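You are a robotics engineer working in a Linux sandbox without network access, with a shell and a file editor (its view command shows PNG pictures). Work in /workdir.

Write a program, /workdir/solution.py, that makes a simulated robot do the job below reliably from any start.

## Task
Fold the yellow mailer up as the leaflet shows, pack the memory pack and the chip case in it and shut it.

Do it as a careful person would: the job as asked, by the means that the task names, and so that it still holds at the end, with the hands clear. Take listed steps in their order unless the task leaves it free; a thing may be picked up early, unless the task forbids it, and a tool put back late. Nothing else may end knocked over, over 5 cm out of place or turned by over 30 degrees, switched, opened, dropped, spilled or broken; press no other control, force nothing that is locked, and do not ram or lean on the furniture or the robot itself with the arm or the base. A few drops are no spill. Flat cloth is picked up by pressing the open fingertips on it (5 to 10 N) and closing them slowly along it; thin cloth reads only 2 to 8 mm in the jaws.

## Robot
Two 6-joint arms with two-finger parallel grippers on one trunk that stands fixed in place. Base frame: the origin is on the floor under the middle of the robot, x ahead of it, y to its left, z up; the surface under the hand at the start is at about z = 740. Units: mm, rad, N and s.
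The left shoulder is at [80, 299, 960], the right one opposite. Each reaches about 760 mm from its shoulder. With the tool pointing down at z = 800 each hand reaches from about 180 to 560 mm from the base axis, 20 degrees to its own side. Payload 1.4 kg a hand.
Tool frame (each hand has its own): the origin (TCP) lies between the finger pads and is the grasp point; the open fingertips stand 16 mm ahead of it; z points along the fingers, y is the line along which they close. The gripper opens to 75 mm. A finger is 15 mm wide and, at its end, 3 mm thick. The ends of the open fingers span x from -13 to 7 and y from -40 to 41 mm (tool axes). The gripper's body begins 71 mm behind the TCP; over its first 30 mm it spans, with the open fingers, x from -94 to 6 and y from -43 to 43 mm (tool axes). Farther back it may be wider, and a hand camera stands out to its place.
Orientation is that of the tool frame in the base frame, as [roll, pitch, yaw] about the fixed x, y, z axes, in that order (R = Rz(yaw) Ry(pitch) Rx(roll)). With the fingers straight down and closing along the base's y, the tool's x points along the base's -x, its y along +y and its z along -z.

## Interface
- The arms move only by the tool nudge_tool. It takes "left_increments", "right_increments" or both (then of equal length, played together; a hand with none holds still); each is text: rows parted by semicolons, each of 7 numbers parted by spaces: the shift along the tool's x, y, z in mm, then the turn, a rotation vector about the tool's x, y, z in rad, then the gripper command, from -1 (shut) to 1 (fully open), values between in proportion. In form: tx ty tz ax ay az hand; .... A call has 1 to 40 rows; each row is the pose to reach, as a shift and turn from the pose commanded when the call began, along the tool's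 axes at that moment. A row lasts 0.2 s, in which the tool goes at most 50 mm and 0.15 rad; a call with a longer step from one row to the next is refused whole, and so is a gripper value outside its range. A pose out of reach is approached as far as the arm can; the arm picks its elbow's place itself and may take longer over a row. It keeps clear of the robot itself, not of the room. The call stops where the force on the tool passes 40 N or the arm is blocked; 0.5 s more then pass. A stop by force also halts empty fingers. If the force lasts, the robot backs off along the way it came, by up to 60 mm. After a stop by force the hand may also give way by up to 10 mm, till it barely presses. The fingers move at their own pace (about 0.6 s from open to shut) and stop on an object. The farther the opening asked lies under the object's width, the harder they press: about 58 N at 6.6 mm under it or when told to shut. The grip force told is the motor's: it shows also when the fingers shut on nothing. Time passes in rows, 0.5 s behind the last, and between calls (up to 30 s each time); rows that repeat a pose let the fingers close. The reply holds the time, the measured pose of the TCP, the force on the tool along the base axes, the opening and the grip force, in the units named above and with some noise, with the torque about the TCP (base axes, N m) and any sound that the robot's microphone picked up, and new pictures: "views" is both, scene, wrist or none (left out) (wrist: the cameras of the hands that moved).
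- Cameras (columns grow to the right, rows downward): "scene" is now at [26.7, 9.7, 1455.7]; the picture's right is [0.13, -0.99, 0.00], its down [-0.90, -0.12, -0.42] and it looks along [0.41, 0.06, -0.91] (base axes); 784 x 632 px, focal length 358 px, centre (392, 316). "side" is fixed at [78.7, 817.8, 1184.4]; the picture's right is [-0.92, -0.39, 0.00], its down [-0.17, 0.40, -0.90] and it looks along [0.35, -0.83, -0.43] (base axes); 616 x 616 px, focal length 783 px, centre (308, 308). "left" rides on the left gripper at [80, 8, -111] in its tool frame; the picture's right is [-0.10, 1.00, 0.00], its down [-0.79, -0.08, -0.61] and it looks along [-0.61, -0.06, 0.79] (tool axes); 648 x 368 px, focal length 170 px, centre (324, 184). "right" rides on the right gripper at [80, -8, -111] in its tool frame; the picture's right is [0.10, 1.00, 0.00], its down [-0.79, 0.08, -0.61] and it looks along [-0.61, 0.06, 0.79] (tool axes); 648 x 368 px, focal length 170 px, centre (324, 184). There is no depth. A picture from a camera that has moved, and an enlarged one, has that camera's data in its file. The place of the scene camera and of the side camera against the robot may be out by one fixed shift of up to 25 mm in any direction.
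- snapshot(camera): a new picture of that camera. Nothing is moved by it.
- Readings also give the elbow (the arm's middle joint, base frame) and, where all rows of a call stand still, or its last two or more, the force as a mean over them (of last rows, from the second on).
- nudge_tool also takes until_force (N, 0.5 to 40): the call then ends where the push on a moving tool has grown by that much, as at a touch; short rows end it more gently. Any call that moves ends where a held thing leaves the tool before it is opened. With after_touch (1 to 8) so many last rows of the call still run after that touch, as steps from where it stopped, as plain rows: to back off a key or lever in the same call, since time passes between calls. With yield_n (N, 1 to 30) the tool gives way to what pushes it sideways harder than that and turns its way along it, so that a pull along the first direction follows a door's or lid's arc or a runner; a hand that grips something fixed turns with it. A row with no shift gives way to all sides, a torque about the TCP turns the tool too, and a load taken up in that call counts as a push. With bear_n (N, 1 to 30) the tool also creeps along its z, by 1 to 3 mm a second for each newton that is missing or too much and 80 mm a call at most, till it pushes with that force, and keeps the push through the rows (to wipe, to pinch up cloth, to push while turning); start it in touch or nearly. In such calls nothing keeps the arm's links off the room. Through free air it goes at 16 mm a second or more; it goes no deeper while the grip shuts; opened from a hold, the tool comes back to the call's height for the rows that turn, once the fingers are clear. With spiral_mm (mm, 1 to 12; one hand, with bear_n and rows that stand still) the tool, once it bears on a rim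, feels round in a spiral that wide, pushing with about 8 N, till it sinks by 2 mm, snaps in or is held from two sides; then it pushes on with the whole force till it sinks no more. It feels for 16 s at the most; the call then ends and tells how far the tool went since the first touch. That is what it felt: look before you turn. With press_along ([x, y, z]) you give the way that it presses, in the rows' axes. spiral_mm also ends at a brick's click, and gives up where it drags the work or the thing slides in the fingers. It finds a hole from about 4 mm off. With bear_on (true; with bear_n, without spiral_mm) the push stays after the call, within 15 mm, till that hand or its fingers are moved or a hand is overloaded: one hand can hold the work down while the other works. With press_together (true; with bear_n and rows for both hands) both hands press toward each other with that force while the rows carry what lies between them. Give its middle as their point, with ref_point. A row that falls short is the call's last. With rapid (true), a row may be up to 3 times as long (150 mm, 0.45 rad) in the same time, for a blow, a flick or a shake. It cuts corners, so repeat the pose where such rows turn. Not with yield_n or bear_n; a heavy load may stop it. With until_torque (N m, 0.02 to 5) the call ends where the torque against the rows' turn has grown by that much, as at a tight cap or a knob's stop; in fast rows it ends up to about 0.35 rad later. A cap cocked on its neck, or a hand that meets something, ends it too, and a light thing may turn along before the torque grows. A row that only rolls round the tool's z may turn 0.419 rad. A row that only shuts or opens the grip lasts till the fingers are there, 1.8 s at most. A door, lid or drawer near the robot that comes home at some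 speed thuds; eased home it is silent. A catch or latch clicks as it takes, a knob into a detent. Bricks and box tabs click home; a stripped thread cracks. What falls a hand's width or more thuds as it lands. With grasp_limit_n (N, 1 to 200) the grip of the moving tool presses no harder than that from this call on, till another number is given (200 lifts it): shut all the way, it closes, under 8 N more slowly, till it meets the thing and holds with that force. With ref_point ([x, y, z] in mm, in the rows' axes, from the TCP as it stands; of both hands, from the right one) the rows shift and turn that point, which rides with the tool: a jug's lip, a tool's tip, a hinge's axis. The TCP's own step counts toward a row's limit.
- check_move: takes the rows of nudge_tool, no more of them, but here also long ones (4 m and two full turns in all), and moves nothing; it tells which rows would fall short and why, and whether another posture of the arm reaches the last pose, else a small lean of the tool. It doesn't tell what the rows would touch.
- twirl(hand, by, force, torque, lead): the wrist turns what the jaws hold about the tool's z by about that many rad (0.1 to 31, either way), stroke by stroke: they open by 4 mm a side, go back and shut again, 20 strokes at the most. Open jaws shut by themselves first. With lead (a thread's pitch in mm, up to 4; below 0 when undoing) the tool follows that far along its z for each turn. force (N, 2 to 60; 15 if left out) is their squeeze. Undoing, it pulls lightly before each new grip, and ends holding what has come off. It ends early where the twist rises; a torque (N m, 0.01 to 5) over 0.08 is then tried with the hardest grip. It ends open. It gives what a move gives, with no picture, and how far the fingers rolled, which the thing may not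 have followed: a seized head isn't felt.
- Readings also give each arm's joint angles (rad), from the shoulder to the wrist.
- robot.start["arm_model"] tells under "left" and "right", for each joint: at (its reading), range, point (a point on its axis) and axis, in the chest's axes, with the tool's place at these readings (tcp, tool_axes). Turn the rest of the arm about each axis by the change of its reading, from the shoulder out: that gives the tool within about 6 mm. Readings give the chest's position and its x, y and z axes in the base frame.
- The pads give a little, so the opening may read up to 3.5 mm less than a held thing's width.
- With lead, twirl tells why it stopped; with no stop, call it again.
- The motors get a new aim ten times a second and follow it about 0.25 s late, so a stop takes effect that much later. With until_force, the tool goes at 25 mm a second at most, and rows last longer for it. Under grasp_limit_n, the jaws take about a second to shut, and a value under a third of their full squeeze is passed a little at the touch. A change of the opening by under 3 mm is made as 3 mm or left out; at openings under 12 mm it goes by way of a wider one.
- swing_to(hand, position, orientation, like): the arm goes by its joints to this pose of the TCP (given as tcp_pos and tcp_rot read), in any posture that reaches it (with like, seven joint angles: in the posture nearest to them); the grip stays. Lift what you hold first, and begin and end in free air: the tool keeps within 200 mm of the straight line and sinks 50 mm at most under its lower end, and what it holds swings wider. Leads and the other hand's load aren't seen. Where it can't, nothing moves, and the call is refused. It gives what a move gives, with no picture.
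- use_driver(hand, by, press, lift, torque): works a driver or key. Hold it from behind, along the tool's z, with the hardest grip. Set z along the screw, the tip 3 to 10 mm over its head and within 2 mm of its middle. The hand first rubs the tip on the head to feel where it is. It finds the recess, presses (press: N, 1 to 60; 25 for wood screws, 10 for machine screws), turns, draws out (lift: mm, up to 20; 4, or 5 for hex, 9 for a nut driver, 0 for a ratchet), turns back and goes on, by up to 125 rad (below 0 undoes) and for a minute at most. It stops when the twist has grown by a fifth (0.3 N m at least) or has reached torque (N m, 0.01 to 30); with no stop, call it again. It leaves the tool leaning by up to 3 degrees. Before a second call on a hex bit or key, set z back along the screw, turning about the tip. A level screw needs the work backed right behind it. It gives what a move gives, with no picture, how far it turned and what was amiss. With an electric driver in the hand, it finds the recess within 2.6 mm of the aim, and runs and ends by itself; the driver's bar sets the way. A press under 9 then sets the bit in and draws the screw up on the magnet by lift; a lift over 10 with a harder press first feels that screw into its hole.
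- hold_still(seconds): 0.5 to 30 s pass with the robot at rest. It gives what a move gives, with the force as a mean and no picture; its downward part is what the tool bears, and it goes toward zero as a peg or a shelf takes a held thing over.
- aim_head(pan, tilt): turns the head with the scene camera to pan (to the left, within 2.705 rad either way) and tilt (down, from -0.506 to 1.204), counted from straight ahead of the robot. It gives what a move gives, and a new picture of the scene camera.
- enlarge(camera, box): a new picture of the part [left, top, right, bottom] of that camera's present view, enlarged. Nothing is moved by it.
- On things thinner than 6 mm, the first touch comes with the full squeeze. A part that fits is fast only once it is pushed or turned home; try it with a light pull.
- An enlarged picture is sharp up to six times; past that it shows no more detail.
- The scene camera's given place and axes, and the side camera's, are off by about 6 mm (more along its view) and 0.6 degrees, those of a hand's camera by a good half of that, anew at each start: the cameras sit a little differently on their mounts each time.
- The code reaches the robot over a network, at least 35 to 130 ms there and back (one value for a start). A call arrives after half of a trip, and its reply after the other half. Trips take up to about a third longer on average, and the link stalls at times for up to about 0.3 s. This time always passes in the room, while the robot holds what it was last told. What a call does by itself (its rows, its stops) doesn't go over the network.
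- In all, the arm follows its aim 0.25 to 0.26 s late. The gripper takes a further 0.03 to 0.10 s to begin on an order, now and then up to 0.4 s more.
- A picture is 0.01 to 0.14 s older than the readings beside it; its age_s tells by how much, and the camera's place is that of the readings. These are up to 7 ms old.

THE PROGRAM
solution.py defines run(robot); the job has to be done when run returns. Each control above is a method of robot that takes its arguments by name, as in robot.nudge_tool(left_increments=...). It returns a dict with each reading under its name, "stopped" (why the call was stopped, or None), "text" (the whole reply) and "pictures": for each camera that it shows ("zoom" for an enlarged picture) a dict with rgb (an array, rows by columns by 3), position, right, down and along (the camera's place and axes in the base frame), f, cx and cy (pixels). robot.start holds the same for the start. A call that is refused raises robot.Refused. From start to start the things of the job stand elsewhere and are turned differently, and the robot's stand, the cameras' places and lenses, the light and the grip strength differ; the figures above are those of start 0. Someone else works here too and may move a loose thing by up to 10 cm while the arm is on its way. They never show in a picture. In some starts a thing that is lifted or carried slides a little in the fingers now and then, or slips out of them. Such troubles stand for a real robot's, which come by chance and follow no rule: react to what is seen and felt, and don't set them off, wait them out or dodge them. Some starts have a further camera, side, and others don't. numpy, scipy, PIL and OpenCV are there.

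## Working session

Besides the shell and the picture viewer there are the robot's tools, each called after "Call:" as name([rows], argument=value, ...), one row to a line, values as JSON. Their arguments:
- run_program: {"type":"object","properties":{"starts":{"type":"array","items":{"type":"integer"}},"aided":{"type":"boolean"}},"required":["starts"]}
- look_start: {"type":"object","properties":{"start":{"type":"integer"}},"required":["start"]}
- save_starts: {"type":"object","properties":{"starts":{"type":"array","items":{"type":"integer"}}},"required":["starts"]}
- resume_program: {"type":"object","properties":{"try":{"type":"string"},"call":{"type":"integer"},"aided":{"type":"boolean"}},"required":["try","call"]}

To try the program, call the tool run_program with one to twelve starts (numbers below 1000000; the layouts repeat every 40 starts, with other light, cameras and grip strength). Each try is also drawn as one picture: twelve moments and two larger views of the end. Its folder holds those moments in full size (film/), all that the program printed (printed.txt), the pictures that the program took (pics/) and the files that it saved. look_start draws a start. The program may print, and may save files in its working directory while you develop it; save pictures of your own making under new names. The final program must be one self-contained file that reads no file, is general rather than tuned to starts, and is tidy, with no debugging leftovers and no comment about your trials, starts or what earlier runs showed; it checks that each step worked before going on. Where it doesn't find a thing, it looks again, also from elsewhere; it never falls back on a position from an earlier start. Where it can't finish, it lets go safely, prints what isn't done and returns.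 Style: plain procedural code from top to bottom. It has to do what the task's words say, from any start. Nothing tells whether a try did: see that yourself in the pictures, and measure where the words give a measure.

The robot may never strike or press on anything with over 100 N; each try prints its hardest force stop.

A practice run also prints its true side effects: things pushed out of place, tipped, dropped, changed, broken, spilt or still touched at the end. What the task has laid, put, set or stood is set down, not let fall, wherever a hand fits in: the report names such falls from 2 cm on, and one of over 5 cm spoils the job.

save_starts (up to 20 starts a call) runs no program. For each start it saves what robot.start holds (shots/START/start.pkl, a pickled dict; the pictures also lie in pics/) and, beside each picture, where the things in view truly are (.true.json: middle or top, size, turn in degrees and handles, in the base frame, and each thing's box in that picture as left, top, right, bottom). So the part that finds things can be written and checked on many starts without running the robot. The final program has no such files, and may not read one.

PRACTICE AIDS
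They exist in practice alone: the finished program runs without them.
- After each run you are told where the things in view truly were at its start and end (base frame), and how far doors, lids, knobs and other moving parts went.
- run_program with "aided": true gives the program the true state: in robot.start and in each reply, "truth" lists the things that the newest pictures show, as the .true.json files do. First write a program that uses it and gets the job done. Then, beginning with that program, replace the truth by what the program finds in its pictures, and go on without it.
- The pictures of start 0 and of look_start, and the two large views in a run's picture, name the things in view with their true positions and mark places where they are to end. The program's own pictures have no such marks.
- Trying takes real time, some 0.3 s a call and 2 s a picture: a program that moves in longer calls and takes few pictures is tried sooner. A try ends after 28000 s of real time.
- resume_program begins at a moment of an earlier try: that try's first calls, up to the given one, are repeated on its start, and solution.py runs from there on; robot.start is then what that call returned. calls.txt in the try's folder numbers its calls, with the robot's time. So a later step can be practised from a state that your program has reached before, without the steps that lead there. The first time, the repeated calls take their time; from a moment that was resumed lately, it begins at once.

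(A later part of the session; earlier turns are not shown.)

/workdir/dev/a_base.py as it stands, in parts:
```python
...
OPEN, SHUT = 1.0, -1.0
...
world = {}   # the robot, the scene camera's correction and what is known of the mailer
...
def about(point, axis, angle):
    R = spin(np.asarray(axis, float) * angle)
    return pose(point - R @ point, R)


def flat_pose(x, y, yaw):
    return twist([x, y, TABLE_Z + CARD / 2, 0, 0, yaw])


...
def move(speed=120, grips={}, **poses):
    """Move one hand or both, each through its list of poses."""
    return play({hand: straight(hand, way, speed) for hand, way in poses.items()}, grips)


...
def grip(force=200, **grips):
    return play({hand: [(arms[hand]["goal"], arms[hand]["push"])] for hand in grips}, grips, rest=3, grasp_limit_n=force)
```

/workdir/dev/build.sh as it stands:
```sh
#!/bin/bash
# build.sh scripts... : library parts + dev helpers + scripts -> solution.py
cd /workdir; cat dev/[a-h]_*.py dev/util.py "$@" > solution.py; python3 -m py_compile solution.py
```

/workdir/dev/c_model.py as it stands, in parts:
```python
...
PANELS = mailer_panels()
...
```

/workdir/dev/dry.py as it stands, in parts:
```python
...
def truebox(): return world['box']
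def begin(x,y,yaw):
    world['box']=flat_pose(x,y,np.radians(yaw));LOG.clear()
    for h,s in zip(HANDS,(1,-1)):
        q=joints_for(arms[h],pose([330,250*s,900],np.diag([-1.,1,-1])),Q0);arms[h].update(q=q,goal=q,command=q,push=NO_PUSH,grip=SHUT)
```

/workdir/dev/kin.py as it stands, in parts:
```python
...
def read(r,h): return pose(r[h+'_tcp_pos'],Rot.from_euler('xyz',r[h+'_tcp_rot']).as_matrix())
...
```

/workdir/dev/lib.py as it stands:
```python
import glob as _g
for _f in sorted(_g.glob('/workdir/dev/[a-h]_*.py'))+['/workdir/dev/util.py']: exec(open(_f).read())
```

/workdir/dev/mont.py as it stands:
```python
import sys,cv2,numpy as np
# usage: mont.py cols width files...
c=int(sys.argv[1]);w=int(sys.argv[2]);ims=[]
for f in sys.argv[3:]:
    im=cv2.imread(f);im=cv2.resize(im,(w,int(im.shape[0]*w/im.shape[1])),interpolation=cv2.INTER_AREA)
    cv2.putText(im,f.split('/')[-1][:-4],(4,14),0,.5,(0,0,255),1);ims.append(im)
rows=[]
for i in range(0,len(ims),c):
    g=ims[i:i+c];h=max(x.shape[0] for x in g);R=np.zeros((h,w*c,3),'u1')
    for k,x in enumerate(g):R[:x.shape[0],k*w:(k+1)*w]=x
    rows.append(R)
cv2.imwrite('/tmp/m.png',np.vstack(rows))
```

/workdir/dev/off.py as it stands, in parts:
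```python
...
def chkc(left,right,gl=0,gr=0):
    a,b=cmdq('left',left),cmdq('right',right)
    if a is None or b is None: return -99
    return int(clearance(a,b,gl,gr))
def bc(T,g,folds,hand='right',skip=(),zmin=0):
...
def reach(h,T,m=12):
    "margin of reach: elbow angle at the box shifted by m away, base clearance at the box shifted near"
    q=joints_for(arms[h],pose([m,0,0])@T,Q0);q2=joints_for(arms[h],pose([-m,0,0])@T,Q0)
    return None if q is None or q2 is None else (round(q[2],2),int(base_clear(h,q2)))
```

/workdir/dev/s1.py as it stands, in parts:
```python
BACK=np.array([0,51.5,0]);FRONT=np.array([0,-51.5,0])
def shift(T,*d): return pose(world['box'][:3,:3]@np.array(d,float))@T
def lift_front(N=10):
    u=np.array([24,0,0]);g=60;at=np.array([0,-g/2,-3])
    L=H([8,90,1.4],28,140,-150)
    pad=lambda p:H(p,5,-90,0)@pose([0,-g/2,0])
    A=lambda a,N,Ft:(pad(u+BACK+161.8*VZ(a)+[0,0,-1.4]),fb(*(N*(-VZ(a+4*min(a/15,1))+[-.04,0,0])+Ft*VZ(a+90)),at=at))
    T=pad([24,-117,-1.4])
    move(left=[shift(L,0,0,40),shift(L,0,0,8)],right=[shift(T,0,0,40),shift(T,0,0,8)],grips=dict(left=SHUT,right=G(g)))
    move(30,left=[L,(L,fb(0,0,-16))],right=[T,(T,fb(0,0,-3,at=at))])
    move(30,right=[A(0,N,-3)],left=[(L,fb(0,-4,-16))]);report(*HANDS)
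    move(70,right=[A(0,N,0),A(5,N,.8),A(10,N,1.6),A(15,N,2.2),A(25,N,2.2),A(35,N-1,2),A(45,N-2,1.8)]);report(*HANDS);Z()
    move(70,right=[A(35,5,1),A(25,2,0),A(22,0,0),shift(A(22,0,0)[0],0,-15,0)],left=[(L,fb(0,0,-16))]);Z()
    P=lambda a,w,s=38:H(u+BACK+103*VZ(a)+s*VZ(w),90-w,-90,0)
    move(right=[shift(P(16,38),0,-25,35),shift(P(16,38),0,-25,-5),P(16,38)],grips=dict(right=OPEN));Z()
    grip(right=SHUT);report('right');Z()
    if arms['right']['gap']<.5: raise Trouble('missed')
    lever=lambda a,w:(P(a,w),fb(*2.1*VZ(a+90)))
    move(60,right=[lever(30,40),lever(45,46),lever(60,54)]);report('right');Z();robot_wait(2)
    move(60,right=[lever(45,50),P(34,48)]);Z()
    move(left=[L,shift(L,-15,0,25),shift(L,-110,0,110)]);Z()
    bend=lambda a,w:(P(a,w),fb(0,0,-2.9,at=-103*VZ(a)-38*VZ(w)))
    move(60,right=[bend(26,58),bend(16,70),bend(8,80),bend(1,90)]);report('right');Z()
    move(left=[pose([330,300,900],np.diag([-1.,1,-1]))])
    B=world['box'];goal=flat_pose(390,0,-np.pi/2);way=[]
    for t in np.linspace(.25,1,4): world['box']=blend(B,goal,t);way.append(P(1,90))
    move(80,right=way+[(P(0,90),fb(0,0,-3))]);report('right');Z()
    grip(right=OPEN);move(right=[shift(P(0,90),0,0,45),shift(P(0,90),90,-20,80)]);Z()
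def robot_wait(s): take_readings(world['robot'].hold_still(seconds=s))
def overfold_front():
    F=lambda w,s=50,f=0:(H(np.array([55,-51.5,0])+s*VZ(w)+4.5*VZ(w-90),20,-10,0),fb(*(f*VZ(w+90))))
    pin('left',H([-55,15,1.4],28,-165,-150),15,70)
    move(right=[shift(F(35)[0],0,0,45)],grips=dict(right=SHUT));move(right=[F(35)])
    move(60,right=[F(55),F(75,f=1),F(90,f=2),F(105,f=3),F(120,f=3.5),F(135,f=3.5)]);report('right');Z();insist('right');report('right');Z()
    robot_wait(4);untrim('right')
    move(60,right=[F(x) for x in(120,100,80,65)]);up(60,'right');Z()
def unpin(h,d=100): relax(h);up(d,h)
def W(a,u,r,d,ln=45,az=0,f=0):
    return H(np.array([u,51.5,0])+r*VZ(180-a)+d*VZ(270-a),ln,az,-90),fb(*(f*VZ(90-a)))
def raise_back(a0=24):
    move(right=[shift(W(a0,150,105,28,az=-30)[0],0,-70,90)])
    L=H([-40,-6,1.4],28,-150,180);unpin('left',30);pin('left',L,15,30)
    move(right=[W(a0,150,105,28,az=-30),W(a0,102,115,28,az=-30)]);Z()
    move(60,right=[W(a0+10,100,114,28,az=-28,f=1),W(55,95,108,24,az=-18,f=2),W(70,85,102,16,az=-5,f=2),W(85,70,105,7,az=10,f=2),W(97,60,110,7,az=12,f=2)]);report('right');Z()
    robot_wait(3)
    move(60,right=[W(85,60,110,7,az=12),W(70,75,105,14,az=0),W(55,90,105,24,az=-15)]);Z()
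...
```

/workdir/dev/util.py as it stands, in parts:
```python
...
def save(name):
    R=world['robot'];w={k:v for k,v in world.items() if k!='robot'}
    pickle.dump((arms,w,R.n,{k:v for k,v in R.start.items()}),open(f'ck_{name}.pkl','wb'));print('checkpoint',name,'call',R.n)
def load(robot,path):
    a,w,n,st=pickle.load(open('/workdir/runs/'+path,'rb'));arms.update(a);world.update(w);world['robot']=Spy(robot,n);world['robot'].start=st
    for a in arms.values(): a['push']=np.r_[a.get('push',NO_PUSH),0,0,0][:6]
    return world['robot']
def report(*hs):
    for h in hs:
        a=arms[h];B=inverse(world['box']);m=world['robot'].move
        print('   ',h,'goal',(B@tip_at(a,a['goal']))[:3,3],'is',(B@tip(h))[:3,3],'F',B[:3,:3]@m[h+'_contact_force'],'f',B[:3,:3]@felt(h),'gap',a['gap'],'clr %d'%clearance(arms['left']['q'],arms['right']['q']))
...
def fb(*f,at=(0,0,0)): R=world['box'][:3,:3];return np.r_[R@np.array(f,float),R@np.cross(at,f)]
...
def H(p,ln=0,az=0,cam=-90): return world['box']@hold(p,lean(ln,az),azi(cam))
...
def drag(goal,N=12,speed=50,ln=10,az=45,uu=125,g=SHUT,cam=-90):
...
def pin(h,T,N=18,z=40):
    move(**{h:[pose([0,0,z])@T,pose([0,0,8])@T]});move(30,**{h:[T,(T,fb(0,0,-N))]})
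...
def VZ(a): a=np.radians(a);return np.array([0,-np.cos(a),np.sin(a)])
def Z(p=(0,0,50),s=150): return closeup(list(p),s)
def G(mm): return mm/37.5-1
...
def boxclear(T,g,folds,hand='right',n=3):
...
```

```bash
cd /workdir; python3 - <<'EOF'
s=open('/workdir/dev/s1.py').read()
s=s.replace("""    grip(right=OPEN);move(right=[shift(P(0,90),0,0,45),shift(P(0,90),90,-20,80)]);Z()
""","""    move(80,right=[P(0,75),(P(0,58),fb(0,0,-1))]);world['box']=truebox()
    L=H([-45,-6,1.4],28,-150,180);move(left=[shift(L,-60,0,80),shift(L,0,0,40),shift(L,0,0,8)]);move(30,left=[L,(L,fb(0,0,-15))])
    grip(right=G(40));move(right=[P(0,58,80),shift(P(0,58,80),120,0,30)]);Z()
""")
s=s.replace("move(80,right=way+[(P(0,90),fb(0,0,-3))])","move(80,right=way+[(P(0,90),fb(0,0,-1))])")
s=s.replace("    P=lambda a,w,s=38:H(u+BACK","    P=lambda a,w,s=38:H(np.array([45,0,0])+BACK")
s=s[:s.index('def raise_back')]+'''def raise_back(a0=22):
    move(right=[shift(W(a0,150,105,27,58,-20)[0],20,-70,70),W(a0,150,105,27,58,-20),W(a0,66,108,27,58,-20)],grips=dict(right=SHUT));Z()
    move(60,right=[W(a0+5,66,108,16,58,-20,f=1),W(40,66,108,14,58,-16,f=2.5),W(55,64,108,12,56,-10,f=2.5),W(70,62,108,10,52,-2,f=2.5),W(85,60,108,7,48,10,f=2),W(97,58,110,7,az=12,f=2)]);report('right');Z()
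    robot_wait(2)
    move(60,right=[W(85,60,108,7,48,10),W(70,62,108,10,52,-2),W(52,64,108,14,56,-10)]);Z()
def overfold_back():
    L=H([-138,-18,1.4],28,180,-90);unpin('left',70);pin('left',L,16,70)
    move(60,right=[W(70,62,108,10,52,-2,f=1),W(85,55,112,7,48,10,f=1),W(100,40,120,7,az=12,f=1.5),W(115,40,120,7,az=12,f=1.5),W(128,40,120,7,az=12,f=1.5),W(138,40,120,7,az=12,f=1.5)]);report('right');Z()
    robot_wait(4);Z()
    move(60,right=[W(a,40,120,7,az=12) for a in(125,110,95)]+[W(78,50,112,10,az=0),W(78,160,112,10,az=-5)]);Z()
    move(right=[H([170,-60,130],20,0,-20)])
def ear_point(front,e,rho,s,off,w=80):
    "right side; point off mm behind the ear at fold e"
    sg=-1 if front else 1;up_=VZ(w)*[1,-sg,1];n=VZ(w+90)*[1,-sg,1];e=np.radians(e);U=np.array([1.,0,0])
    return np.array([87.5,sg*51.5,0])+s*up_+rho*(np.cos(e)*U+np.sin(e)*n)-off*(np.cos(e)*n-np.sin(e)*U),np.cos(e)*n-np.sin(e)*U
def EF(e,f=0,off=6):
    p,d=ear_point(True,e,37,14,off);az=np.interp(e,[0,60,120,160],[-28,-12,0,0])
    return H(p,46,az,az*.5),fb(*(f*d))
def EB(e,f=0,off=6):
    p,d=ear_point(False,e,37,14,off);k=[0,45,90,125,160]
    return H(p,np.interp(e,k,[55,55,52,48,45]),np.interp(e,k,[18,10,-20,-60,-85]),np.interp(e,k,[-90,-90,-90,-90,-90])),fb(*(f*d))
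def front_ear():
    move(right=[shift(EF(0,off=20)[0],20,0,70),EF(0,off=20)],grips=dict(right=SHUT))
    for es in((0,15,30,45),(60,75,90),(105,120,135),(150,160)):
        move(60,right=[EF(e,1.5) for e in es]);report('right');Z([80,-30,30],70)
    robot_wait(4)
    move(60,right=[EF(e) for e in(140,120,100,85)]);move(right=[shift(EF(85)[0],50,0,20)]);Z([80,-30,30],70)
def back_ear():
    move(right=[shift(EB(0,off=20)[0],45,-60,20),shift(EB(0,off=20)[0],45,0,10),EB(0,off=20)])
    for es in((0,15,30,45),(60,75,90),(105,120,135),(150,160)):
        move(60,right=[EB(e,1.5) for e in es]);report('right');Z([80,30,30],70)
    robot_wait(4)
    move(60,right=[EB(e) for e in(140,120,100,85)]);move(right=[shift(EB(85)[0],50,0,20)]);Z([80,30,30],70)
'''
s=s.replace("""    pin('left',H([-55,15,1.4],28,-165,-150),15,70)
""","""    unpin('left',75);pin('left',H([-55,12,1.4],28,-165,-150),15,75)
""")
open('/workdir/dev/s1.py','w').write(s)
EOF
cat > /tmp/t.py <<'EOF'
for f in('off','s1','dry'): exec(compile(open('/workdir/dev/%s.py'%f).read(),f,'exec')) if f!='off' else exec(open('/workdir/dev/off.py').read())
begin(400,0,-48);lift_front()
for x,y,yaw in((390,0,-90),(400,10,-87),(380,-10,-93)):
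    print(x,y,yaw);begin(x,y,yaw);raise_back();overfold_back();overfold_front();front_ear();back_ear();print(sum(LOG))
for e in(0,30,60,90,120,140,160):
    F={'front':80,'back':80,'right wing':25,'right front ear':e};print(e,boxclear(EF(e)[0],0,F,n=4),end=' | ')
    F={'front':80,'back':80,'right wing':25,'right front ear':95,'right back ear':e};print(boxclear(EB(e)[0],0,F,n=4))
print(boxclear(H([-55,12,1.4],28,-165,-150),0,dict(back=82,front=135),'left',5))
EOF
python3 /tmp/t.py
```

```text
  ! lift_front 29 ['left'] clr 10 base 164 j3 1.86
  ! lift_front 29 ['left'] clr -3 base 128 j3 2.07
  ! lift_front 30 ['right'] clr 0 base 74 j3 2.12
  ! lift_front 30 ['right'] clr 17 base 63 j3 2.13
390 0 -90Traceback (most recent call last):
  File "/tmp/t.py", line 4, in <module>
    print(x,y,yaw);begin(x,y,yaw);raise_back();overfold_back();overfold_front();front_ear();back_ear();print(sum(LOG))
                                                                                            ~~~~~~~~^^
  File "s1", line 70, in back_ear
  File "<string>", line 229, in move
  File "<string>", line 221, in straight
Trouble: the right hand cannot reach [ 464. -170.  762.]
```

```bash
cd /workdir; sed -i 's/np.interp(e,k,\[18,10,-20,-60,-85\])/np.interp(e,k,[0,0,-20,-60,-85])/' dev/s1.py; cat > /tmp/t2.py <<'EOF'
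for f in('off','s1','dry'): exec(compile(open('/workdir/dev/%s.py'%f).read(),f,'exec')) if f!='off' else exec(open('/workdir/dev/off.py').read())
begin(390,0,-90)
res=[]
for up_ in(-60,):
 for az in(180,-165,-150):
  for cam in(180,-160,-140,-115,-90,150,130):
    L=H([up_,-4,1.4],28,az,cam)
    if reach('left',L) is None: continue
    b=[int(bc(L,0,dict(back=a,front=58),'left',('floor','table'),15)) for a in(80,90)]
    c=[min(chkc((L,fb(0,0,-15)),H(np.array([uu,-51.5,0])+38*VZ(w),90-w,-90,0),0,40),chkc(shift(L,-20,0,30),H(np.array([uu,-51.5,0])+38*VZ(w),90-w,-90,0),0,40)) for uu,w in((65,58),(65,75),(65,90))]
    print(up_,az,cam,b,c)
EOF
python3 /tmp/t2.py; sed -i 's/^begin(400,0,-48).*//' /tmp/t.py; python3 /tmp/t.py
```

```text
-60 180 180 [21, 9] [33, 27, 14]
-60 180 -160 [1, -11] [55, 33, 21]
-60 180 -140 [-9, -12] [78, 60, 41]
-60 180 -115 [-14, -16] [85, 75, 61]
-60 180 -90 [-9, -19] [93, 80, 71]
-60 180 150 [20, 16] [32, 16, 19]
-60 180 130 [16, 17] [32, 30, 28]
-60 -165 180 [21, 21] [30, 20, 6]
-60 -165 -160 [18, -2] [38, 26, 26]
-60 -165 -140 [-2, -10] [65, 47, 31]
-60 -165 -115 [-13, -13] [77, 69, 58]
-60 -165 -90 [-9, -10] [84, 75, 66]
-60 -165 150 [20, 20] [22, 10, 18]
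-60 -165 130 [9, 9] [25, 30, 22]
-60 -150 180 [21, 21] [25, 7, 1]
-60 -150 -160 [21, 13] [28, 25, 13]
-60 -150 -140 [13, -7] [51, 35, 28]
-60 -150 -115 [-5, -10] [71, 56, 54]
-60 -150 -90 [-10, -13] [76, 65, 59]
-60 -150 150 [14, 14] [13, 6, 10]
-60 -150 130 [0, 0] [18, 22, 16]
390 0 -90
79.7
400 10 -87
79.9
380 -10 -93
79.3
0 rfe:1@16 ro:10@1 table:10@1 rt:23@1 | rbe:-1@8 ro:9@1 table:12@1 rt:20@16
30 rfe:-1@16 ro:11@1 table:13@1 rt:23@8 | rbe:0@1 ro:12@1 table:15@1 rt:23@16
60 rfe:-1@16 ro:13@1 table:16@1 floor:26@1 | rbe:0@1 ro:15@1 table:18@1 floor:25@1
90 rfe:0@16 ro:15@1 floor:16@1 table:18@1 | rbe:2@1 ro:16@1 floor:16@1 rw:18@97
120 rfe:1@1 floor:15@1 table:17@1 ro:19@1 | rw:-9@66 rfe:1@46 rbe:2@1 floor:15@1
140 rfe:1@1 floor:13@1 table:16@1 front:21@56 | rfe:-1@56 rbe:2@1 rw:2@66 floor:13@1
160 rfe:1@1 front:10@56 floor:12@1 table:15@1 | rbe:1@1 lid:10@66 rw:11@66 floor:12@1
lid:-12@97 floor:-2@1 lw:-1@97 table:0@1 front:4@46
```

```bash
cd /workdir; cat > /tmp/t2.py <<'EOF'
for f in('off','s1','dry'): exec(compile(open('/workdir/dev/%s.py'%f).read(),f,'exec')) if f!='off' else exec(open('/workdir/dev/off.py').read())
begin(390,0,-90)
for az,cam in((180,-120),(-170,-130),(-135,180),(-145,180),(-135,170),(-145,-170)):
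    L=H([-50,13,1.4],28,az,cam)
    print(az,cam,[int(bc(L,0,dict(back=a,front=w),'left',('floor','table'),15)) for a,w in((25,135),(80,85),(90,85),(97,85))],[chkc((L,fb(0,0,-15)),R,0,40) for R in(H(np.array([45,-51.5,0])+38*VZ(58),32,-90,0),EF(160,1.5),EB(160,1.5))])
for e in(60,90,110,130,145,160):
    res=[]
    p,d=ear_point(False,e,37,14,6)
    for ln in(35,42,48,55):
      for az in range(-100,11,15):
        for cam in range(-120,1,15):
            T=H(p,ln,az,cam)
            F={'front':80,'back':80,'right wing':22,'right front ear':95,'right back ear':e}
            c=bc(T,0,F,skip=('right back ear',),zmin=12)
            if c<4: continue
            own=bc(T,0,F,skip=[k for k in PANELS if k!='right back ear']+['table'],zmin=24)
            if own>-1 and reach('right',T): res.append((round(float(c),1),ln,az,cam,int(own)))
    print(e,len(res),sorted(res)[::-1][:7])
EOF
python3 /tmp/t2.py
```

```text
180 -120 [13, -11, -30, -15] [76, 115, 82]
-170 -130 [8, -10, -17, -29] [65, 98, 69]
-135 180 [-6, 5, 5, 5] [4, 64, 48]
-145 180 [-3, 9, 9, 7] [11, 76, 55]
-135 170 [-7, 4, 4, 4] [0, 64, 49]
-145 -170 [-2, 12, 12, -1] [18, 77, 51]
60 154 [(25.3, 42, -40, -120, 6), (24.9, 42, -55, -120, 5), (24.7, 42, -25, -120, 8), (24.6, 42, -70, -120, 4), (24.4, 42, -40, -105, 7), (23.9, 48, -10, -90, 13), (23.9, 48, -25, -105, 10)]
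90 101 [(23.2, 55, -25, -105, 18), (23.2, 48, -25, -120, 16), (23.1, 55, -10, -105, 20), (23.1, 55, -25, -90, 19), (23.1, 55, -25, -120, 18), (20.8, 55, -10, -120, 20), (20.1, 42, -40, -120, 12)]
110 53 [(15.9, 55, -25, -105, 22), (15.6, 55, -25, -120, 22), (15.1, 55, -10, -120, 20), (15.0, 42, -25, -15, 5), (14.3, 48, -25, -15, 8), (13.1, 55, -25, -90, 21), (12.9, 55, -10, 0, 12)]
130 46 [(14.6, 35, -100, -45, 2), (11.5, 35, -85, -45, 1), (11.1, 48, -25, -15, 10), (11.0, 35, -100, -30, 4), (11.0, 35, -100, -60, 0), (10.9, 42, -25, -15, 7), (10.8, 42, -100, -75, 1)]
145 56 [(18.4, 35, -85, -45, 3), (16.3, 48, -100, -90, 6), (15.3, 35, -70, -45, 4), (13.8, 42, -100, -105, 6), (13.7, 35, -100, -45, 3), (13.6, 35, -85, -30, 6), (13.5, 42, -100, -120, 12)]
160 53 [(19.7, 35, -70, -30, 9), (17.4, 35, -55, -30, 8), (16.4, 35, -85, -30, 9), (16.0, 35, -70, -15, 13), (16.0, 35, -100, -30, 9), (15.3, 35, -40, 0, 14), (15.0, 35, -55, -15, 12)]
```

```bash
cd /workdir; python3 - <<'EOF'
s=open('/workdir/dev/s1.py').read()
s=s.replace("L=H([-45,-6,1.4],28,-150,180);move(left=[shift(L,-60,0,80)","L=H([-50,13,1.4],28,180,-120);move(left=[shift(L,-60,0,80)")
s=s.replace("""    unpin('left',75);pin('left',H([-55,12,1.4],28,-165,-150),15,75)
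""","")
s=s.replace("""    move(right=[shift(W(a0,150,105,27,58,-20)[0],20,-70,70),W(a0,150,105,27,58,-20),W(a0,66,108,27,58,-20)],grips=dict(right=SHUT));Z()
""","""    move(right=[shift(W(a0,150,105,27,58,-20)[0],20,-70,70),W(a0,150,105,27,58,-20)],grips=dict(right=SHUT))
    move(80,left=[(H([-50,13,1.4],28,-148,180),fb(0,0,-15))]);report('left')
    move(80,right=[W(a0,66,108,27,58,-20)]);Z()
""")
s=s[:s.index('def EB')]+'''def EB(e,f=0,off=6):
    p,d=ear_point(False,e,37,14,off)
    return H(p,55,np.interp(e,[30,100],[0,-20]),-95),fb(*(f*d))
def EC(e,f=0,off=6):
    p,d=ear_point(False,e,37,14,off)
    return H(p,np.interp(e,[110,160],[46,38]),np.interp(e,[110,160],[-32,-50]),-18),fb(*(f*d))
def front_ear():
    move(right=[shift(EF(0,off=20)[0],20,0,70),EF(0,off=20)],grips=dict(right=SHUT))
    for es in((0,15,30,45),(60,75,90),(105,120,135),(150,160)):
        move(60,right=[EF(e,1.5) for e in es]);report('right');Z([80,-30,30],70)
    robot_wait(4)
    move(60,right=[EF(e) for e in(140,120,100,85)]);move(right=[shift(EF(85)[0],50,0,20)]);Z([80,-30,30],70)
def back_ear():
    move(right=[shift(EB(0,off=20)[0],45,-60,20),shift(EB(0,off=20)[0],45,0,10),EB(0,off=20)])
    for es in((0,15,30,45),(60,75,90,105)):
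        move(60,right=[EB(e,1.5) for e in es]);report('right');Z([80,30,30],70)
    move(right=[EB(80),EB(50),shift(EB(50)[0],45,-10,10),shift(EC(45,off=12)[0],45,-10,10),EC(45,off=12)]);Z([80,30,30],70)
    for es in((60,75,90),(105,120,135),(150,160)):
        move(60,right=[EC(e,1.2) for e in es]);report('right');Z([80,30,30],70)
    robot_wait(4)
    move(60,right=[EC(e) for e in(140,120,100,85)]);move(right=[shift(EC(85)[0],50,0,20)]);Z([80,30,30],70)
def pin2(): unpin('left',75);pin('left',H([-50,5,1.4],28,-155,180),15,75)
'''
open('/workdir/dev/s1.py','w').write(s)
EOF
cat > /tmp/t.py <<'EOF'
for f in('off','s1','dry'): exec(compile(open('/workdir/dev/%s.py'%f).read(),f,'exec')) if f!='off' else exec(open('/workdir/dev/off.py').read())
for x,y,yaw in((390,0,-90),(400,10,-87),(380,-10,-93)):
    print(x,y,yaw);begin(400,0,-48);lift_front();world['box']=flat_pose(x,y,np.radians(yaw));overfold_front();raise_back();overfold_back();pin2();front_ear();back_ear();print(sum(LOG))
for e in(45,60,90,120,140,160):
    F={'front':80,'back':80,'right wing':22,'right front ear':95,'right back ear':e};print(boxclear(EC(e)[0],0,F,n=4))
EOF
python3 /tmp/t.py
cat > dev/x2.py <<'EOF'
def run(robot):
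    robot=load(robot,'047_start3/ck_flat.pkl')
    lift_front();save('a')
    overfold_front();save('b')
    raise_back();save('c')
    overfold_back();pin2();world['box']=truebox();save('d')
    front_ear();save('e');back_ear();save('f')
EOF
dev/build.sh dev/s1.py dev/x2.py
```

```text
390 0 -90
135.9
400 10 -87
135.9
380 -10 -93
135.9
rbe:-2@8 ro:12@1 rw:14@97 table:15@1
rbe:-3@16 ro:13@1 table:16@1 rw:21@97
rbe:-2@16 ro:15@1 floor:16@1 rfe:17@26
rbe:1@1 rfe:7@46 floor:15@1 table:17@1
rbe:1@1 rfe:4@56 floor:14@1 table:16@1
rbe:2@1 rfe:11@97 floor:12@1 back:15@1
```

Call:
resume_program(try="047_start3", call=79, aided=true)

```text
start 3: the program crashed; ended at 277 s after 81 calls; force stops 1, the hardest at 40 N; side effects: none; picture: runs/049_start3/film.png
truly, at the start (base frame, mm): yellow mailer middle [456.0, -36.0, 741.0], turned -83.0 degrees; memory pack middle [476.0, 263.0, 748.0], turned 97.0 degrees; yellow mailer inside top [460.0, -35.0, 743.0], turned -83.0 degrees; chip case middle [499.0, -374.0, 748.0], turned 36.0 degrees; yellow mailer left inner wall middle [434.0, 148.0, 741.0], turned to -0.0 degrees (shut 90.0, open 0.0); yellow mailer right inner wall middle [479.0, -220.0, 741.0], turned to -0.0 degrees (shut 90.0, open 0.0)
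truly, at the end (base frame, mm): yellow mailer middle [394.0, 9.0, 742.0], turned -81.0 degrees; memory pack middle [474.0, 274.0, 748.0], turned 97.0 degrees; yellow mailer inside top [398.0, 10.0, 743.0], turned -81.0 degrees; chip case middle [499.0, -374.0, 748.0], turned 36.0 degrees; yellow mailer right back ear middle [487.0, -88.0, 754.0], turned to -1.4 degrees (shut 90.0, open 0.0); yellow mailer right wall top middle [417.0, -142.0, 742.0], turned to 0.6 degrees (shut 90.0, open 0.0); yellow mailer right outer wall middle [412.0, -110.0, 742.0], turned to 0.1 degrees (shut 90.0, open 0.0); yellow mailer left outer wall middle [376.0, 128.0, 742.0], turned to 0.0 degrees (shut 90.0, open 0.0); yellow mailer right inner wall middle [422.0, -174.0, 742.0], turned to -0.0 degrees (shut 90.0, open 0.0); yellow mailer front wall middle [334.0, 0.0, 769.0], turned to 70.3 degrees (shut 90.0, open 0.0); yellow mailer back wall middle [471.0, 21.0, 755.0], turned to 26.9 degrees (shut 90.0, open 0.0); yellow mailer left front ear middle [318.0, 109.0, 768.0], turned to -0.3 degrees (shut 90.0, open 0.0); yellow mailer left back ear middle [454.0, 129.0, 754.0], turned to -0.8 degrees (shut 90.0, open 0.0); yellow mailer right lid wing middle [551.0, -66.0, 800.0], turned to 30.9 degrees (shut 90.0, open 0.0); yellow mailer left wall top middle [371.0, 161.0, 742.0], turned to 0.9 degrees (shut 90.0, open 0.0); yellow mailer right front ear middle [368.0, -82.0, 776.0], turned to 92.7 degrees (shut 90.0, open 0.0)
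truly, parts that move: yellow mailer left inner wall turns from 90 (shut) to 0 (open) degrees: -0 at the start, -0 to -0 on the way, -0 at the end; yellow mailer right inner wall turns from 90 (shut) to 0 (open) degrees: -0 at the start, -0 to -0 on the way, -0 at the end; yellow mailer right outer wall turns from 90 (shut) to 0 (open) degrees: -0 at the start, -0 to 2.1 on the way, 0.1 at the end; yellow mailer right wall top turns from 90 (shut) to 0 (open) degrees: 1.2 at the start, 0.6 to 1.2 on the way, 0.6 at the end; yellow mailer left outer wall turns from 90 (shut) to 0 (open) degrees: 0 at the start, -0.1 to 2.4 on the way, 0 at the end; yellow mailer left front ear turns from 90 (shut) to 0 (open) degrees: 0.2 at the start, -0.4 to 0.2 on the way, -0.3 at the end; yellow mailer left wall top turns from 90 (shut) to 0 (open) degrees: 0.6 at the start, 0.6 to 1 on the way, 0.9 at the end; yellow mailer right back ear turns from 90 (shut) to 0 (open) degrees: 0.2 at the start, -1.4 to 0.2 on the way, -1.4 at the end
0.9 lfe=-0.3 low=0.9 lwt=1 rlw=31 rwt=0.6
checkpoint c call 131
    right goal [ 40.  -33.   85.5] is [ 42.  -39.8  80.5] F [-0.5  7.5 -2.7] f [-0.9  0.4 -1. ] gap 0.0 clr 195
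  Z136 bw=27.1 fw=77.9 lbe=-0.9 lfe=-0.3 lwt=1 rfe=-0.4 rwt=0.6
  Z138 bw=27.1 fw=77.9 lbe=-0.9 lfe=-0.3 lwt=1 rfe=-0.4 rwt=0.6
  Z140 fw=77.9 lbe=-0.9 lfe=-0.3 lwt=1 rfe=-0.4 rlw=30.9 rwt=0.6
  box [393.2   9.  741.4] -82.1 tilt 0 moved [-10.8   5.7] 7.6 res 0.3
checkpoint d call 146
    right goal [117.9 -32.3  17.6] is [117.8 -24.8  20.3] F [-0.4 -6.2  2.5] f [-0.2 -0.5  1.8] gap 0.0 clr 93
  Z149 bw=27 fw=84.8 lbe=-0.8 lfe=-0.3 lwt=1 rfe=52.8 rwt=0.6
    right goal [ 93.5 -17.5  20.2] is [ 90.7 -15.   21.1] F [ 1.3 -4.6  1.5] f [-0.8 -0.6  0.6] gap 0.0 clr 70
  Z151 bw=27 fw=78.2 lbe=-0.8 lfe=-0.3 lwt=1 rfe=92.3 rwt=0.6
    right goal [ 65.6 -24.   19.1] is [ 64.5 -25.8  20.3] F [ 1.4  7.  -3. ] f [-1.  -0.6 -0.2] gap 0.0 clr 44
  Z153 bw=27 fw=73.3 lbe=-0.8 lfe=-0.3 lwt=1 rfe=132 rwt=0.6
    right goal [ 54.8 -35.9  17. ] is [ 55.9 -43.2  15.3] F [ 1.   7.1 -3.2] f [-2.   0.  -2.6] gap 0.0 clr 37
  Z155 bw=27 fw=70.3 lbe=-0.8 lfe=-0.3 lwt=1 rfe=159.8 rwt=0.6
  Z159 bw=27 fw=70.3 lbe=-0.8 lfe=-0.3 lwt=1 rfe=92.7 rwt=0.6
checkpoint e call 159
   call 160 ['stops so far: 1, the hardest at 40 N', 'stopped in row 28 (left hand): the force on the tool passed its limit at 40 N (the readings are from after the stop); the commanded pose is now the measured one']
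Traceback (most recent call last):
  File "solution.py", line 685, in run
    front_ear();save('e');back_ear();save('f')
                          ~~~~~~~~^^
  File "solution.py", line 670, in back_ear
    move(right=[shift(EB(0,off=20)[0],45,-60,20),shift(EB(0,off=20)[0],45,0,10),EB(0,off=20)])
    ~~~~^^^^^^^^^^^^^^^^^^^^^^^^^^^^^^^^^^^^^^^^^^^^^^^^^^^^^^^^^^^^^^^^^^^^^^^^^^^^^^^^^^^^^^
  File "solution.py", line 229, in move
    return play({hand: straight(hand, way, speed) for hand, way in poses.items()}, grips)
  File "solution.py", line 204, in play
    raise Trouble("the arm was stopped: %s" % reply["stopped"])
<run_path>.Trouble: the arm was stopped: stopped in row 28 (left hand): the force on the tool passed its limit at 40 N (the readings are from after the stop); the commanded pose is now the measured one
```

```bash
cd /workdir; sed -n '/checkpoint a/,/checkpoint c/p' runs/049_start3/printed.txt | cut -c1-200; python3 dev/mont.py 3 560 runs/049_start3/pics/12[2-9]_zoom.png runs/049_start3/pics/13[0-1]_zoom.png runs/049_start3/pics/155_zoom.png runs/049_start3/pics/159_zoom.png
```

```text
checkpoint a call 111
    right goal [ 55.  -19.3  38.5] is [ 56.3 -23.4  35.8] F [ 3.7 -9.4  3.3] f [ 0.1  2.8 -1.9] gap 0.0 clr 60
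  Z115 bw=23.4 fw=131.9 lwt=0.6 rwt=1.1
    right goal [ 55.  -19.3  38.5] is [ 54.  -18.9  38.3] F [ 2.1 -7.4  1.9] f [ 0.2  3.3 -2.1] gap 0.0 clr 58
  Z118 bw=23.4 fw=134.2 lwt=0.6 rwt=1
  Z122 bw=23.4 fw=78.3 lfe=-0.4 lwt=0.6 rfe=-0.4 rwt=1
checkpoint b call 122
    left goal [-50.   13.    1.4] is [-51.4   2.8   2.2] F [ 1.6  2.3 14.2] f [  0.6   2.  -17.6] gap 0.0 clr 220
  Z126 bw=27.9 fw=78.1 lfe=-0.4 lwt=0.6 rlw=4.7 rwt=0.8
    right goal [ 58.  45. 110.] is [ 57.1  37.8 106.2] F [-0.7  9.9 -1.9] f [ 1.2 -0.5  2.4] gap 0.0 clr 68
  Z128 bw=27.7 fw=78.1 lbe=-0.9 lfe=-0.3 low=0.9 lwt=1 rfe=-0.4 rlw=31 rwt=0.6
  Z131 bw=27.7 fw=78.1 lbe=-0.9 lfe=-0.3 low=0.9 lwt=1 rlw=31 rwt=0.6
checkpoint c call 131[ WARN:0@0.147] global loadsave.cpp:275 findDecoder imread_('runs/049_start3/pics/155_zoom.png'): can't open/read file: check file path/integrity
Traceback (most recent call last):
  File "/workdir/dev/mont.py", line 5, in <module>
    im=cv2.imread(f);im=cv2.resize(im,(w,int(im.shape[0]*w/im.shape[1])),interpolation=cv2.INTER_AREA)
                                             ^^^^^^^^
AttributeError: 'NoneType' object has no attribute 'shape'
```

View /tmp/m.png

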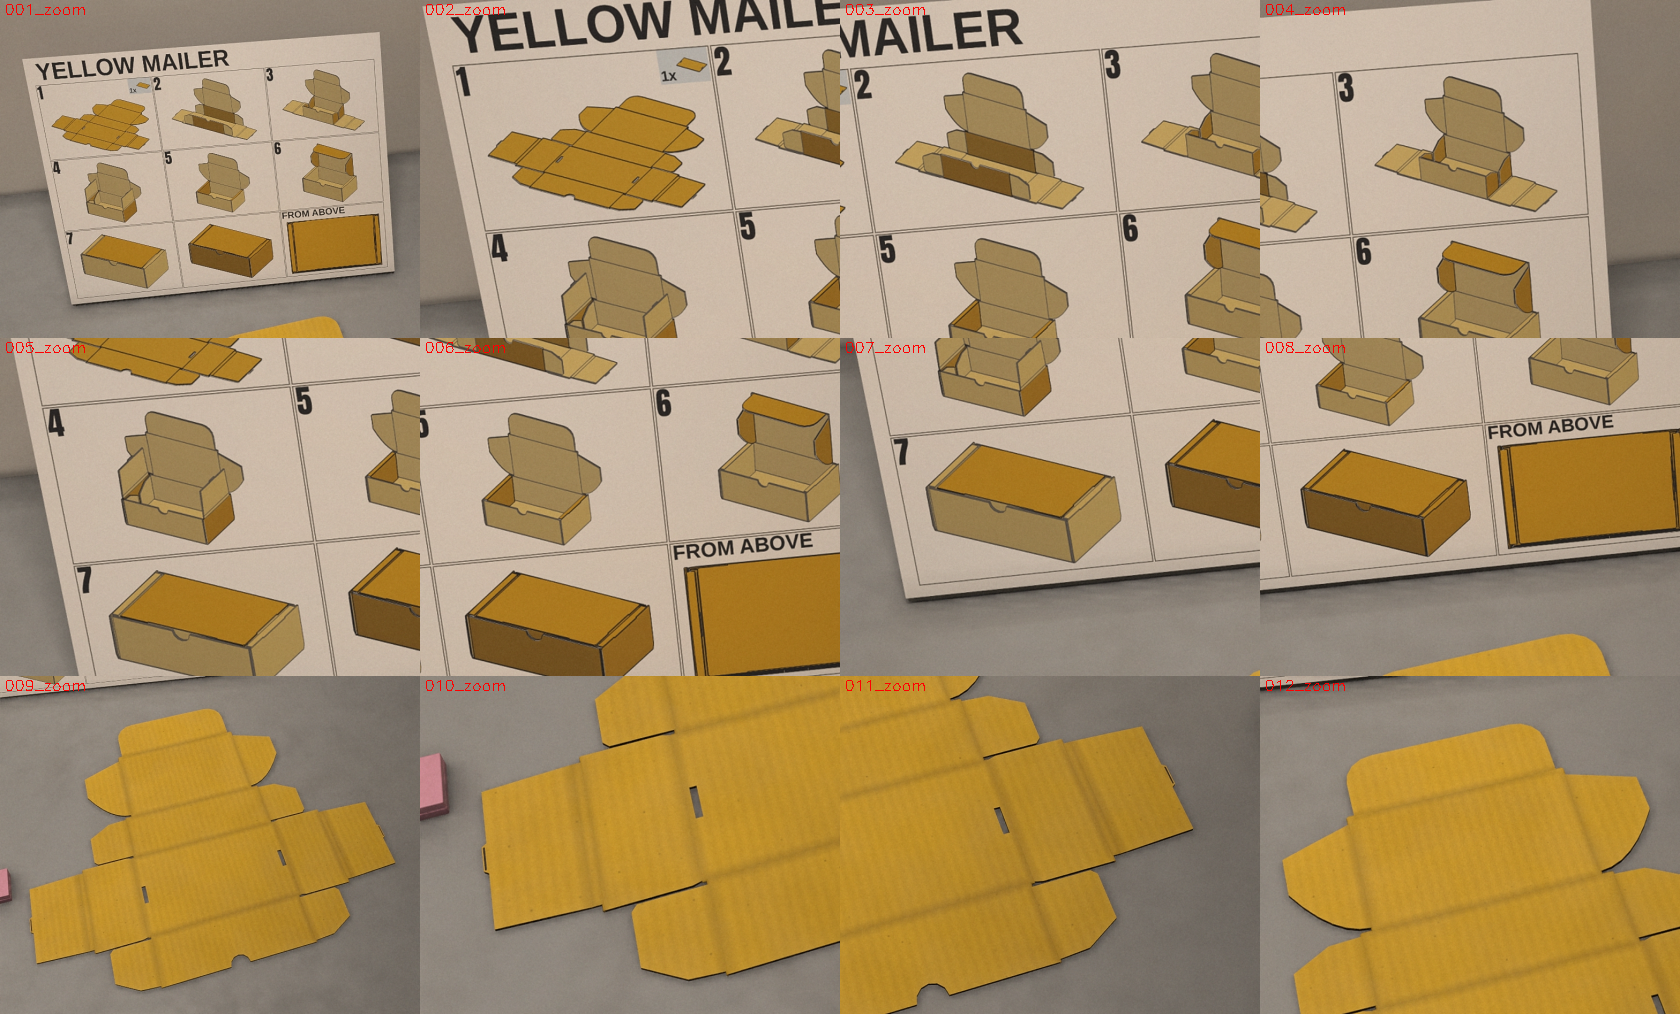

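```bash
cd /workdir; ls runs/049_start3/pics/*.png | xargs -n1 basename | tr '\n' ' '; cat > dev/zs.sh <<'EOF'
#!/bin/bash
# zs.sh RUN from to [cols width]: montage of the zoom pictures number from..to (in order, 1-based, negative = from end)
cd /workdir; F=$(python3 -c "
import glob,sys
f=sorted(glob.glob('runs/$1*/pics/*_zoom.png'));print(' '.join(f[$2:$3]))")
python3 dev/mont.py ${4:-3} ${5:-420} $F
EOF
chmod +x dev/zs.sh; dev/zs.sh 049 -11 -7 4 400;  tail -8 runs/049_start3/calls.txt | cut -c1-150
```

```text
106_side.png 113_side.png 114_zoom.png 116_zoom.png 118_zoom.png 121_zoom.png 123_zoom.png 126_zoom.png 129_zoom.png 131_zoom.png 135_zoom.png 137_scene.png 138_side.png 144_zoom.png 148_zoom.png 151_zoom.png 156_zoom.png 161_zoom.png 163_zoom.png 167_zoom.png 173_zoom.png 175_zoom.png 178_zoom.png 184_scene.png 185_side.png 188_zoom.png 190_zoom.png 192_zoom.png 194_zoom.png 199_zoom.png 153 261.6 s enlarge
154 262.7 s nudge_tool
155 262.8 s enlarge
156 267.4 s hold_still
157 269.6 s nudge_tool
158 270.9 s nudge_tool
159 271.0 s enlarge
160 277.3 s nudge_tool
```

View /tmp/m.png

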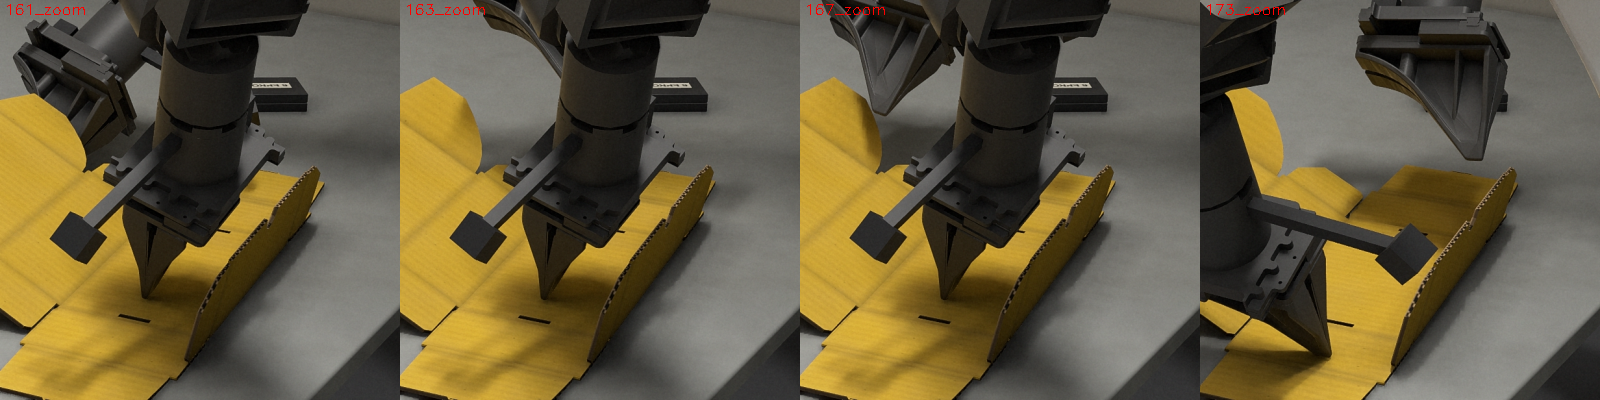

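```bash
cd /workdir; cat > /tmp/t2.py <<'EOF'
for f in('off','s1','dry'): exec(compile(open('/workdir/dev/%s.py'%f).read(),f,'exec')) if f!='off' else exec(open('/workdir/dev/off.py').read())
for pos in((400,0,-48),(385,0,-40)):
  begin(*pos);B=world['box'];print(pos)
  def tilt(a): return B@about(BACK,[-1,0,0],np.radians(a))
  P=lambda a,w,uu,s=38:H(np.array([uu,0,0])+BACK+103*VZ(a)+s*VZ(w),90-w,-90,0)
  for up_ in(5,):
   for az in(160,140,120):
    for cam in(180,-150,-120):
      L=(H([up_,96,1.4],28,az,cam),fb(0,0,-16));rc=reach('left',L[0])
      if rc is None: continue
      o=[]
      for a in(70,85,100):
        c=chkc(L,(P(a,a-8,70),fb(*2.1*VZ(a+90))))
        world['box']=tilt(a);b=bc(L[0],0,dict(back=a,front=-6),'left',('back','lid','table','left back ear','right back ear','tuck','left wing','right wing'));world['box']=B
        o.append((c,int(b)))
      print(up_,az,cam,rc[0],o)
  print([reach('right',P(a,a-8,70)) for a in(70,85,100)])
EOF
python3 /tmp/t2.py
```

```text
(400, 0, -48)
5 160 180 1.4 [(106, 40), (59, 22), (-99, -2)]
5 160 -150 1.36 [(125, 33), (78, 11), (-99, -13)]
5 160 -120 1.39 [(142, 12), (95, -16), (-99, -6)]
5 140 180 1.09 [(120, 40), (69, 38), (-99, 11)]
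5 140 -150 1.04 [(136, 38), (85, 32), (-99, 5)]
5 140 -120 1.07 [(149, 38), (101, 8), (-99, -14)]
5 120 180 0.46 [(124, 40), (73, 40), (-99, 22)]
5 120 -120 0.38 [(149, 38), (103, 29), (-99, -5)]
[(np.float64(1.86), 193), (np.float64(1.2), 242), None]
(385, 0, -40)
5 160 180 1.63 [(109, 40), (61, 22), (-99, -2)]
5 160 -150 1.61 [(130, 33), (81, 11), (-99, -13)]
5 160 -120 1.66 [(146, 12), (99, -16), (-99, -6)]
5 140 180 1.41 [(127, 40), (72, 38), (-99, 11)]
5 140 -150 1.39 [(145, 38), (90, 32), (-99, 5)]
5 140 -120 1.43 [(146, 38), (106, 8), (-99, -14)]
5 120 180 1.07 [(134, 40), (77, 40), (-99, 22)]
5 120 -150 1.04 [(150, 39), (93, 39), (-99, 23)]
5 120 -120 1.09 [(144, 38), (108, 29), (-99, -5)]
[(np.float64(1.89), 185), (np.float64(1.26), 230), None]
```

```bash
cd /workdir; cat > /tmp/t2.py <<'EOF'
for f in('off','s1','dry'): exec(compile(open('/workdir/dev/%s.py'%f).read(),f,'exec')) if f!='off' else exec(open('/workdir/dev/off.py').read())
for pos in((390,0,-45),(390,-30,-45),(380,-30,-38)):
  begin(*pos);B=world['box'];print(pos)
  def tilt(a): return B@about(BACK,[-1,0,0],np.radians(a))
  P=lambda a,w,uu,s=38:H(np.array([uu,0,0])+BACK+103*VZ(a)+s*VZ(w),90-w,-90,0)
  for uu in(25,45):
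   for az,cam in((135,-150),(125,-160)):
      L=(H([5,98,1.4],28,az,cam),fb(0,0,-16));rc=reach('left',L[0])
      if rc is None: continue
      o=[]
      for a in(88,95,102):
        c=chkc(L,(P(a,a-8,uu),fb(*2.1*VZ(a+90))))
        world['box']=tilt(a);b=bc(L[0],0,dict(back=a,front=-6),'left',('back','lid','table','left back ear','right back ear','tuck','left wing','right wing'));world['box']=B
        o.append((c,int(b)))
      print(uu,az,cam,rc[0],o)
   print([reach('right',P(a,a-8,uu)) for a in(88,95,102)],reach('right',shift(P(16,38,uu),0,-25,-5)))
EOF
python3 /tmp/t2.py | sed 's/np.float64//g'
```

```text
(390, 0, -45)
25 135 -150 1.12 [(58, 34), (31, 21), (-99, 8)]
25 125 -160 0.9 [(53, 41), (29, 35), (-99, 22)]
[((1.11), 216), None, None] ((2.85), 39)
45 135 -150 1.12 [(66, 34), (41, 21), (-99, 8)]
45 125 -160 0.9 [(63, 41), (37, 35), (-99, 22)]
[((1.1), 228), None, None] ((2.84), 51)
(390, -30, -45)
25 135 -150 1.04 [(62, 34), (36, 21), (-99, 8)]
25 125 -160 0.8 [(59, 41), (35, 35), (-99, 22)]
[((1.27), 216), ((0.81), 234), None] ((2.92), 39)
45 135 -150 1.04 [(71, 34), (47, 21), (-99, 8)]
45 125 -160 0.8 [(69, 41), (42, 35), (-99, 22)]
[((1.25), 228), ((0.78), 246), None] ((2.9), 51)
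(380, -30, -38)
25 135 -150 1.34 [(69, 34), (43, 21), (-99, 8)]
25 125 -160 1.17 [(69, 41), (41, 35), (-99, 22)]
[((1.34), 202), ((0.93), 217), None] ((2.92), 42)
45 135 -150 1.34 [(77, 34), (51, 21), (-99, 8)]
45 125 -160 1.17 [(74, 41), (47, 35), (-99, 22)]
[((1.31), 216), ((0.89), 230), None] ((2.88), 57)
```

```bash
cd /workdir; python3 - <<'EOF'
s=open('/workdir/dev/s1.py').read()
s=s.replace("lever(60,54)]);report('right');Z();robot_wait(2)","lever(60,54),lever(76,68),lever(92,84)]);report('right');Z();robot_wait(2)")
s=s.replace("[lever(45,50),P(34,48)]","[lever(76,72),lever(62,64),P(52,60)]").replace("bend(26,58),bend(16,70)","bend(40,62),bend(28,66),bend(16,74)")
s=s.replace("L=H([8,90,1.4],28,140,-150)","L=H([6,94,1.4],28,135,-150)").replace("shift(L,-15,0,25),shift(L,-110,0,110)","shift(L,-15,0,25),shift(L,-110,10,110)")
s=s.replace("goal=flat_pose(390,0,-np.pi/2)","goal=flat_pose(380,0,-np.pi/2)")
a=s.index('def raise_back');b=s.index('def ear_point')
s=s[:a]+'''def overfold_back(a0=45):
    move(right=[shift(W(a0,165,108,26,58,-10)[0],20,-70,50),W(a0,165,108,26,58,-10)],grips=dict(right=SHUT))
    L=H([-138,-18,1.4],28,180,-90);unpin('left',70);pin('left',L,16,70)
    move(80,right=[W(a0,58,108,22,58,-10)]);Z()
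    move(60,right=[W(58,56,108,14,56,-5,f=.7),W(70,54,108,10,52,0,f=1)]);report('right');Z()
    move(60,right=[W(85,50,112,7,48,10,f=1.3),W(100,40,120,7,az=12,f=1.5),W(115,40,120,7,az=12,f=1.5),W(128,40,120,7,az=12,f=1.5),W(138,40,120,7,az=12,f=1.5)]);report('right');Z()
    robot_wait(4);Z()
    move(60,right=[W(a,40,120,7,az=12) for a in(125,110,95)]+[W(78,50,112,10,az=0),W(78,160,112,10,az=-5)]);Z()
    move(right=[H([170,-60,130],20,0,-20)])
'''+s[b:]
open('/workdir/dev/s1.py','w').write(s)
EOF
cat > /tmp/t.py <<'EOF'
for f in('off','s1','dry'): exec(compile(open('/workdir/dev/%s.py'%f).read(),f,'exec')) if f!='off' else exec(open('/workdir/dev/off.py').read())
for x,y,yaw in((390,0,-90),(400,10,-87),(380,-10,-93)):
    print(x,y,yaw);begin(x-5,y-20,yaw+48);lift_front();world['box']=flat_pose(x,y,np.radians(yaw));overfold_front();overfold_back();pin2();front_ear();back_ear();print(sum(LOG))
print(boxclear(H([-50,13,1.4],28,180,-120),0,dict(back=50,front=58),'left',4))
EOF
python3 /tmp/t.py
cat > dev/x2.py <<'EOF'
def run(robot):
    robot=load(robot,'047_start3/ck_flat.pkl')
    drag(flat_pose(385,-20,np.radians(-42)));save('flat')
    lift_front();save('a')
    overfold_front();save('b')
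    overfold_back();pin2();world['box']=truebox();save('d')
    front_ear();save('e');back_ear();save('f')
EOF
dev/build.sh dev/s1.py dev/x2.py; grep -A3 "checkpoint e" runs/049_start3/printed.txt | cut -c1-200; python3 dev/mont.py 2 600 runs/049_start3/pics/194_zoom.png runs/049_start3/pics/199_zoom.png
```

```text
390 0 -90
127.9
400 10 -87
129.1
380 -10 -93
127.7
floor:-1@1 table:1@1 lid:3@66 lw:9@97
checkpoint e call 159
   call 160 ['stops so far: 1, the hardest at 40 N', 'stopped in row 28 (left hand): the force on the tool passed its limit at 40 N (the readings are from after the stop); the commanded pose is now th
Traceback (most recent call last):
```

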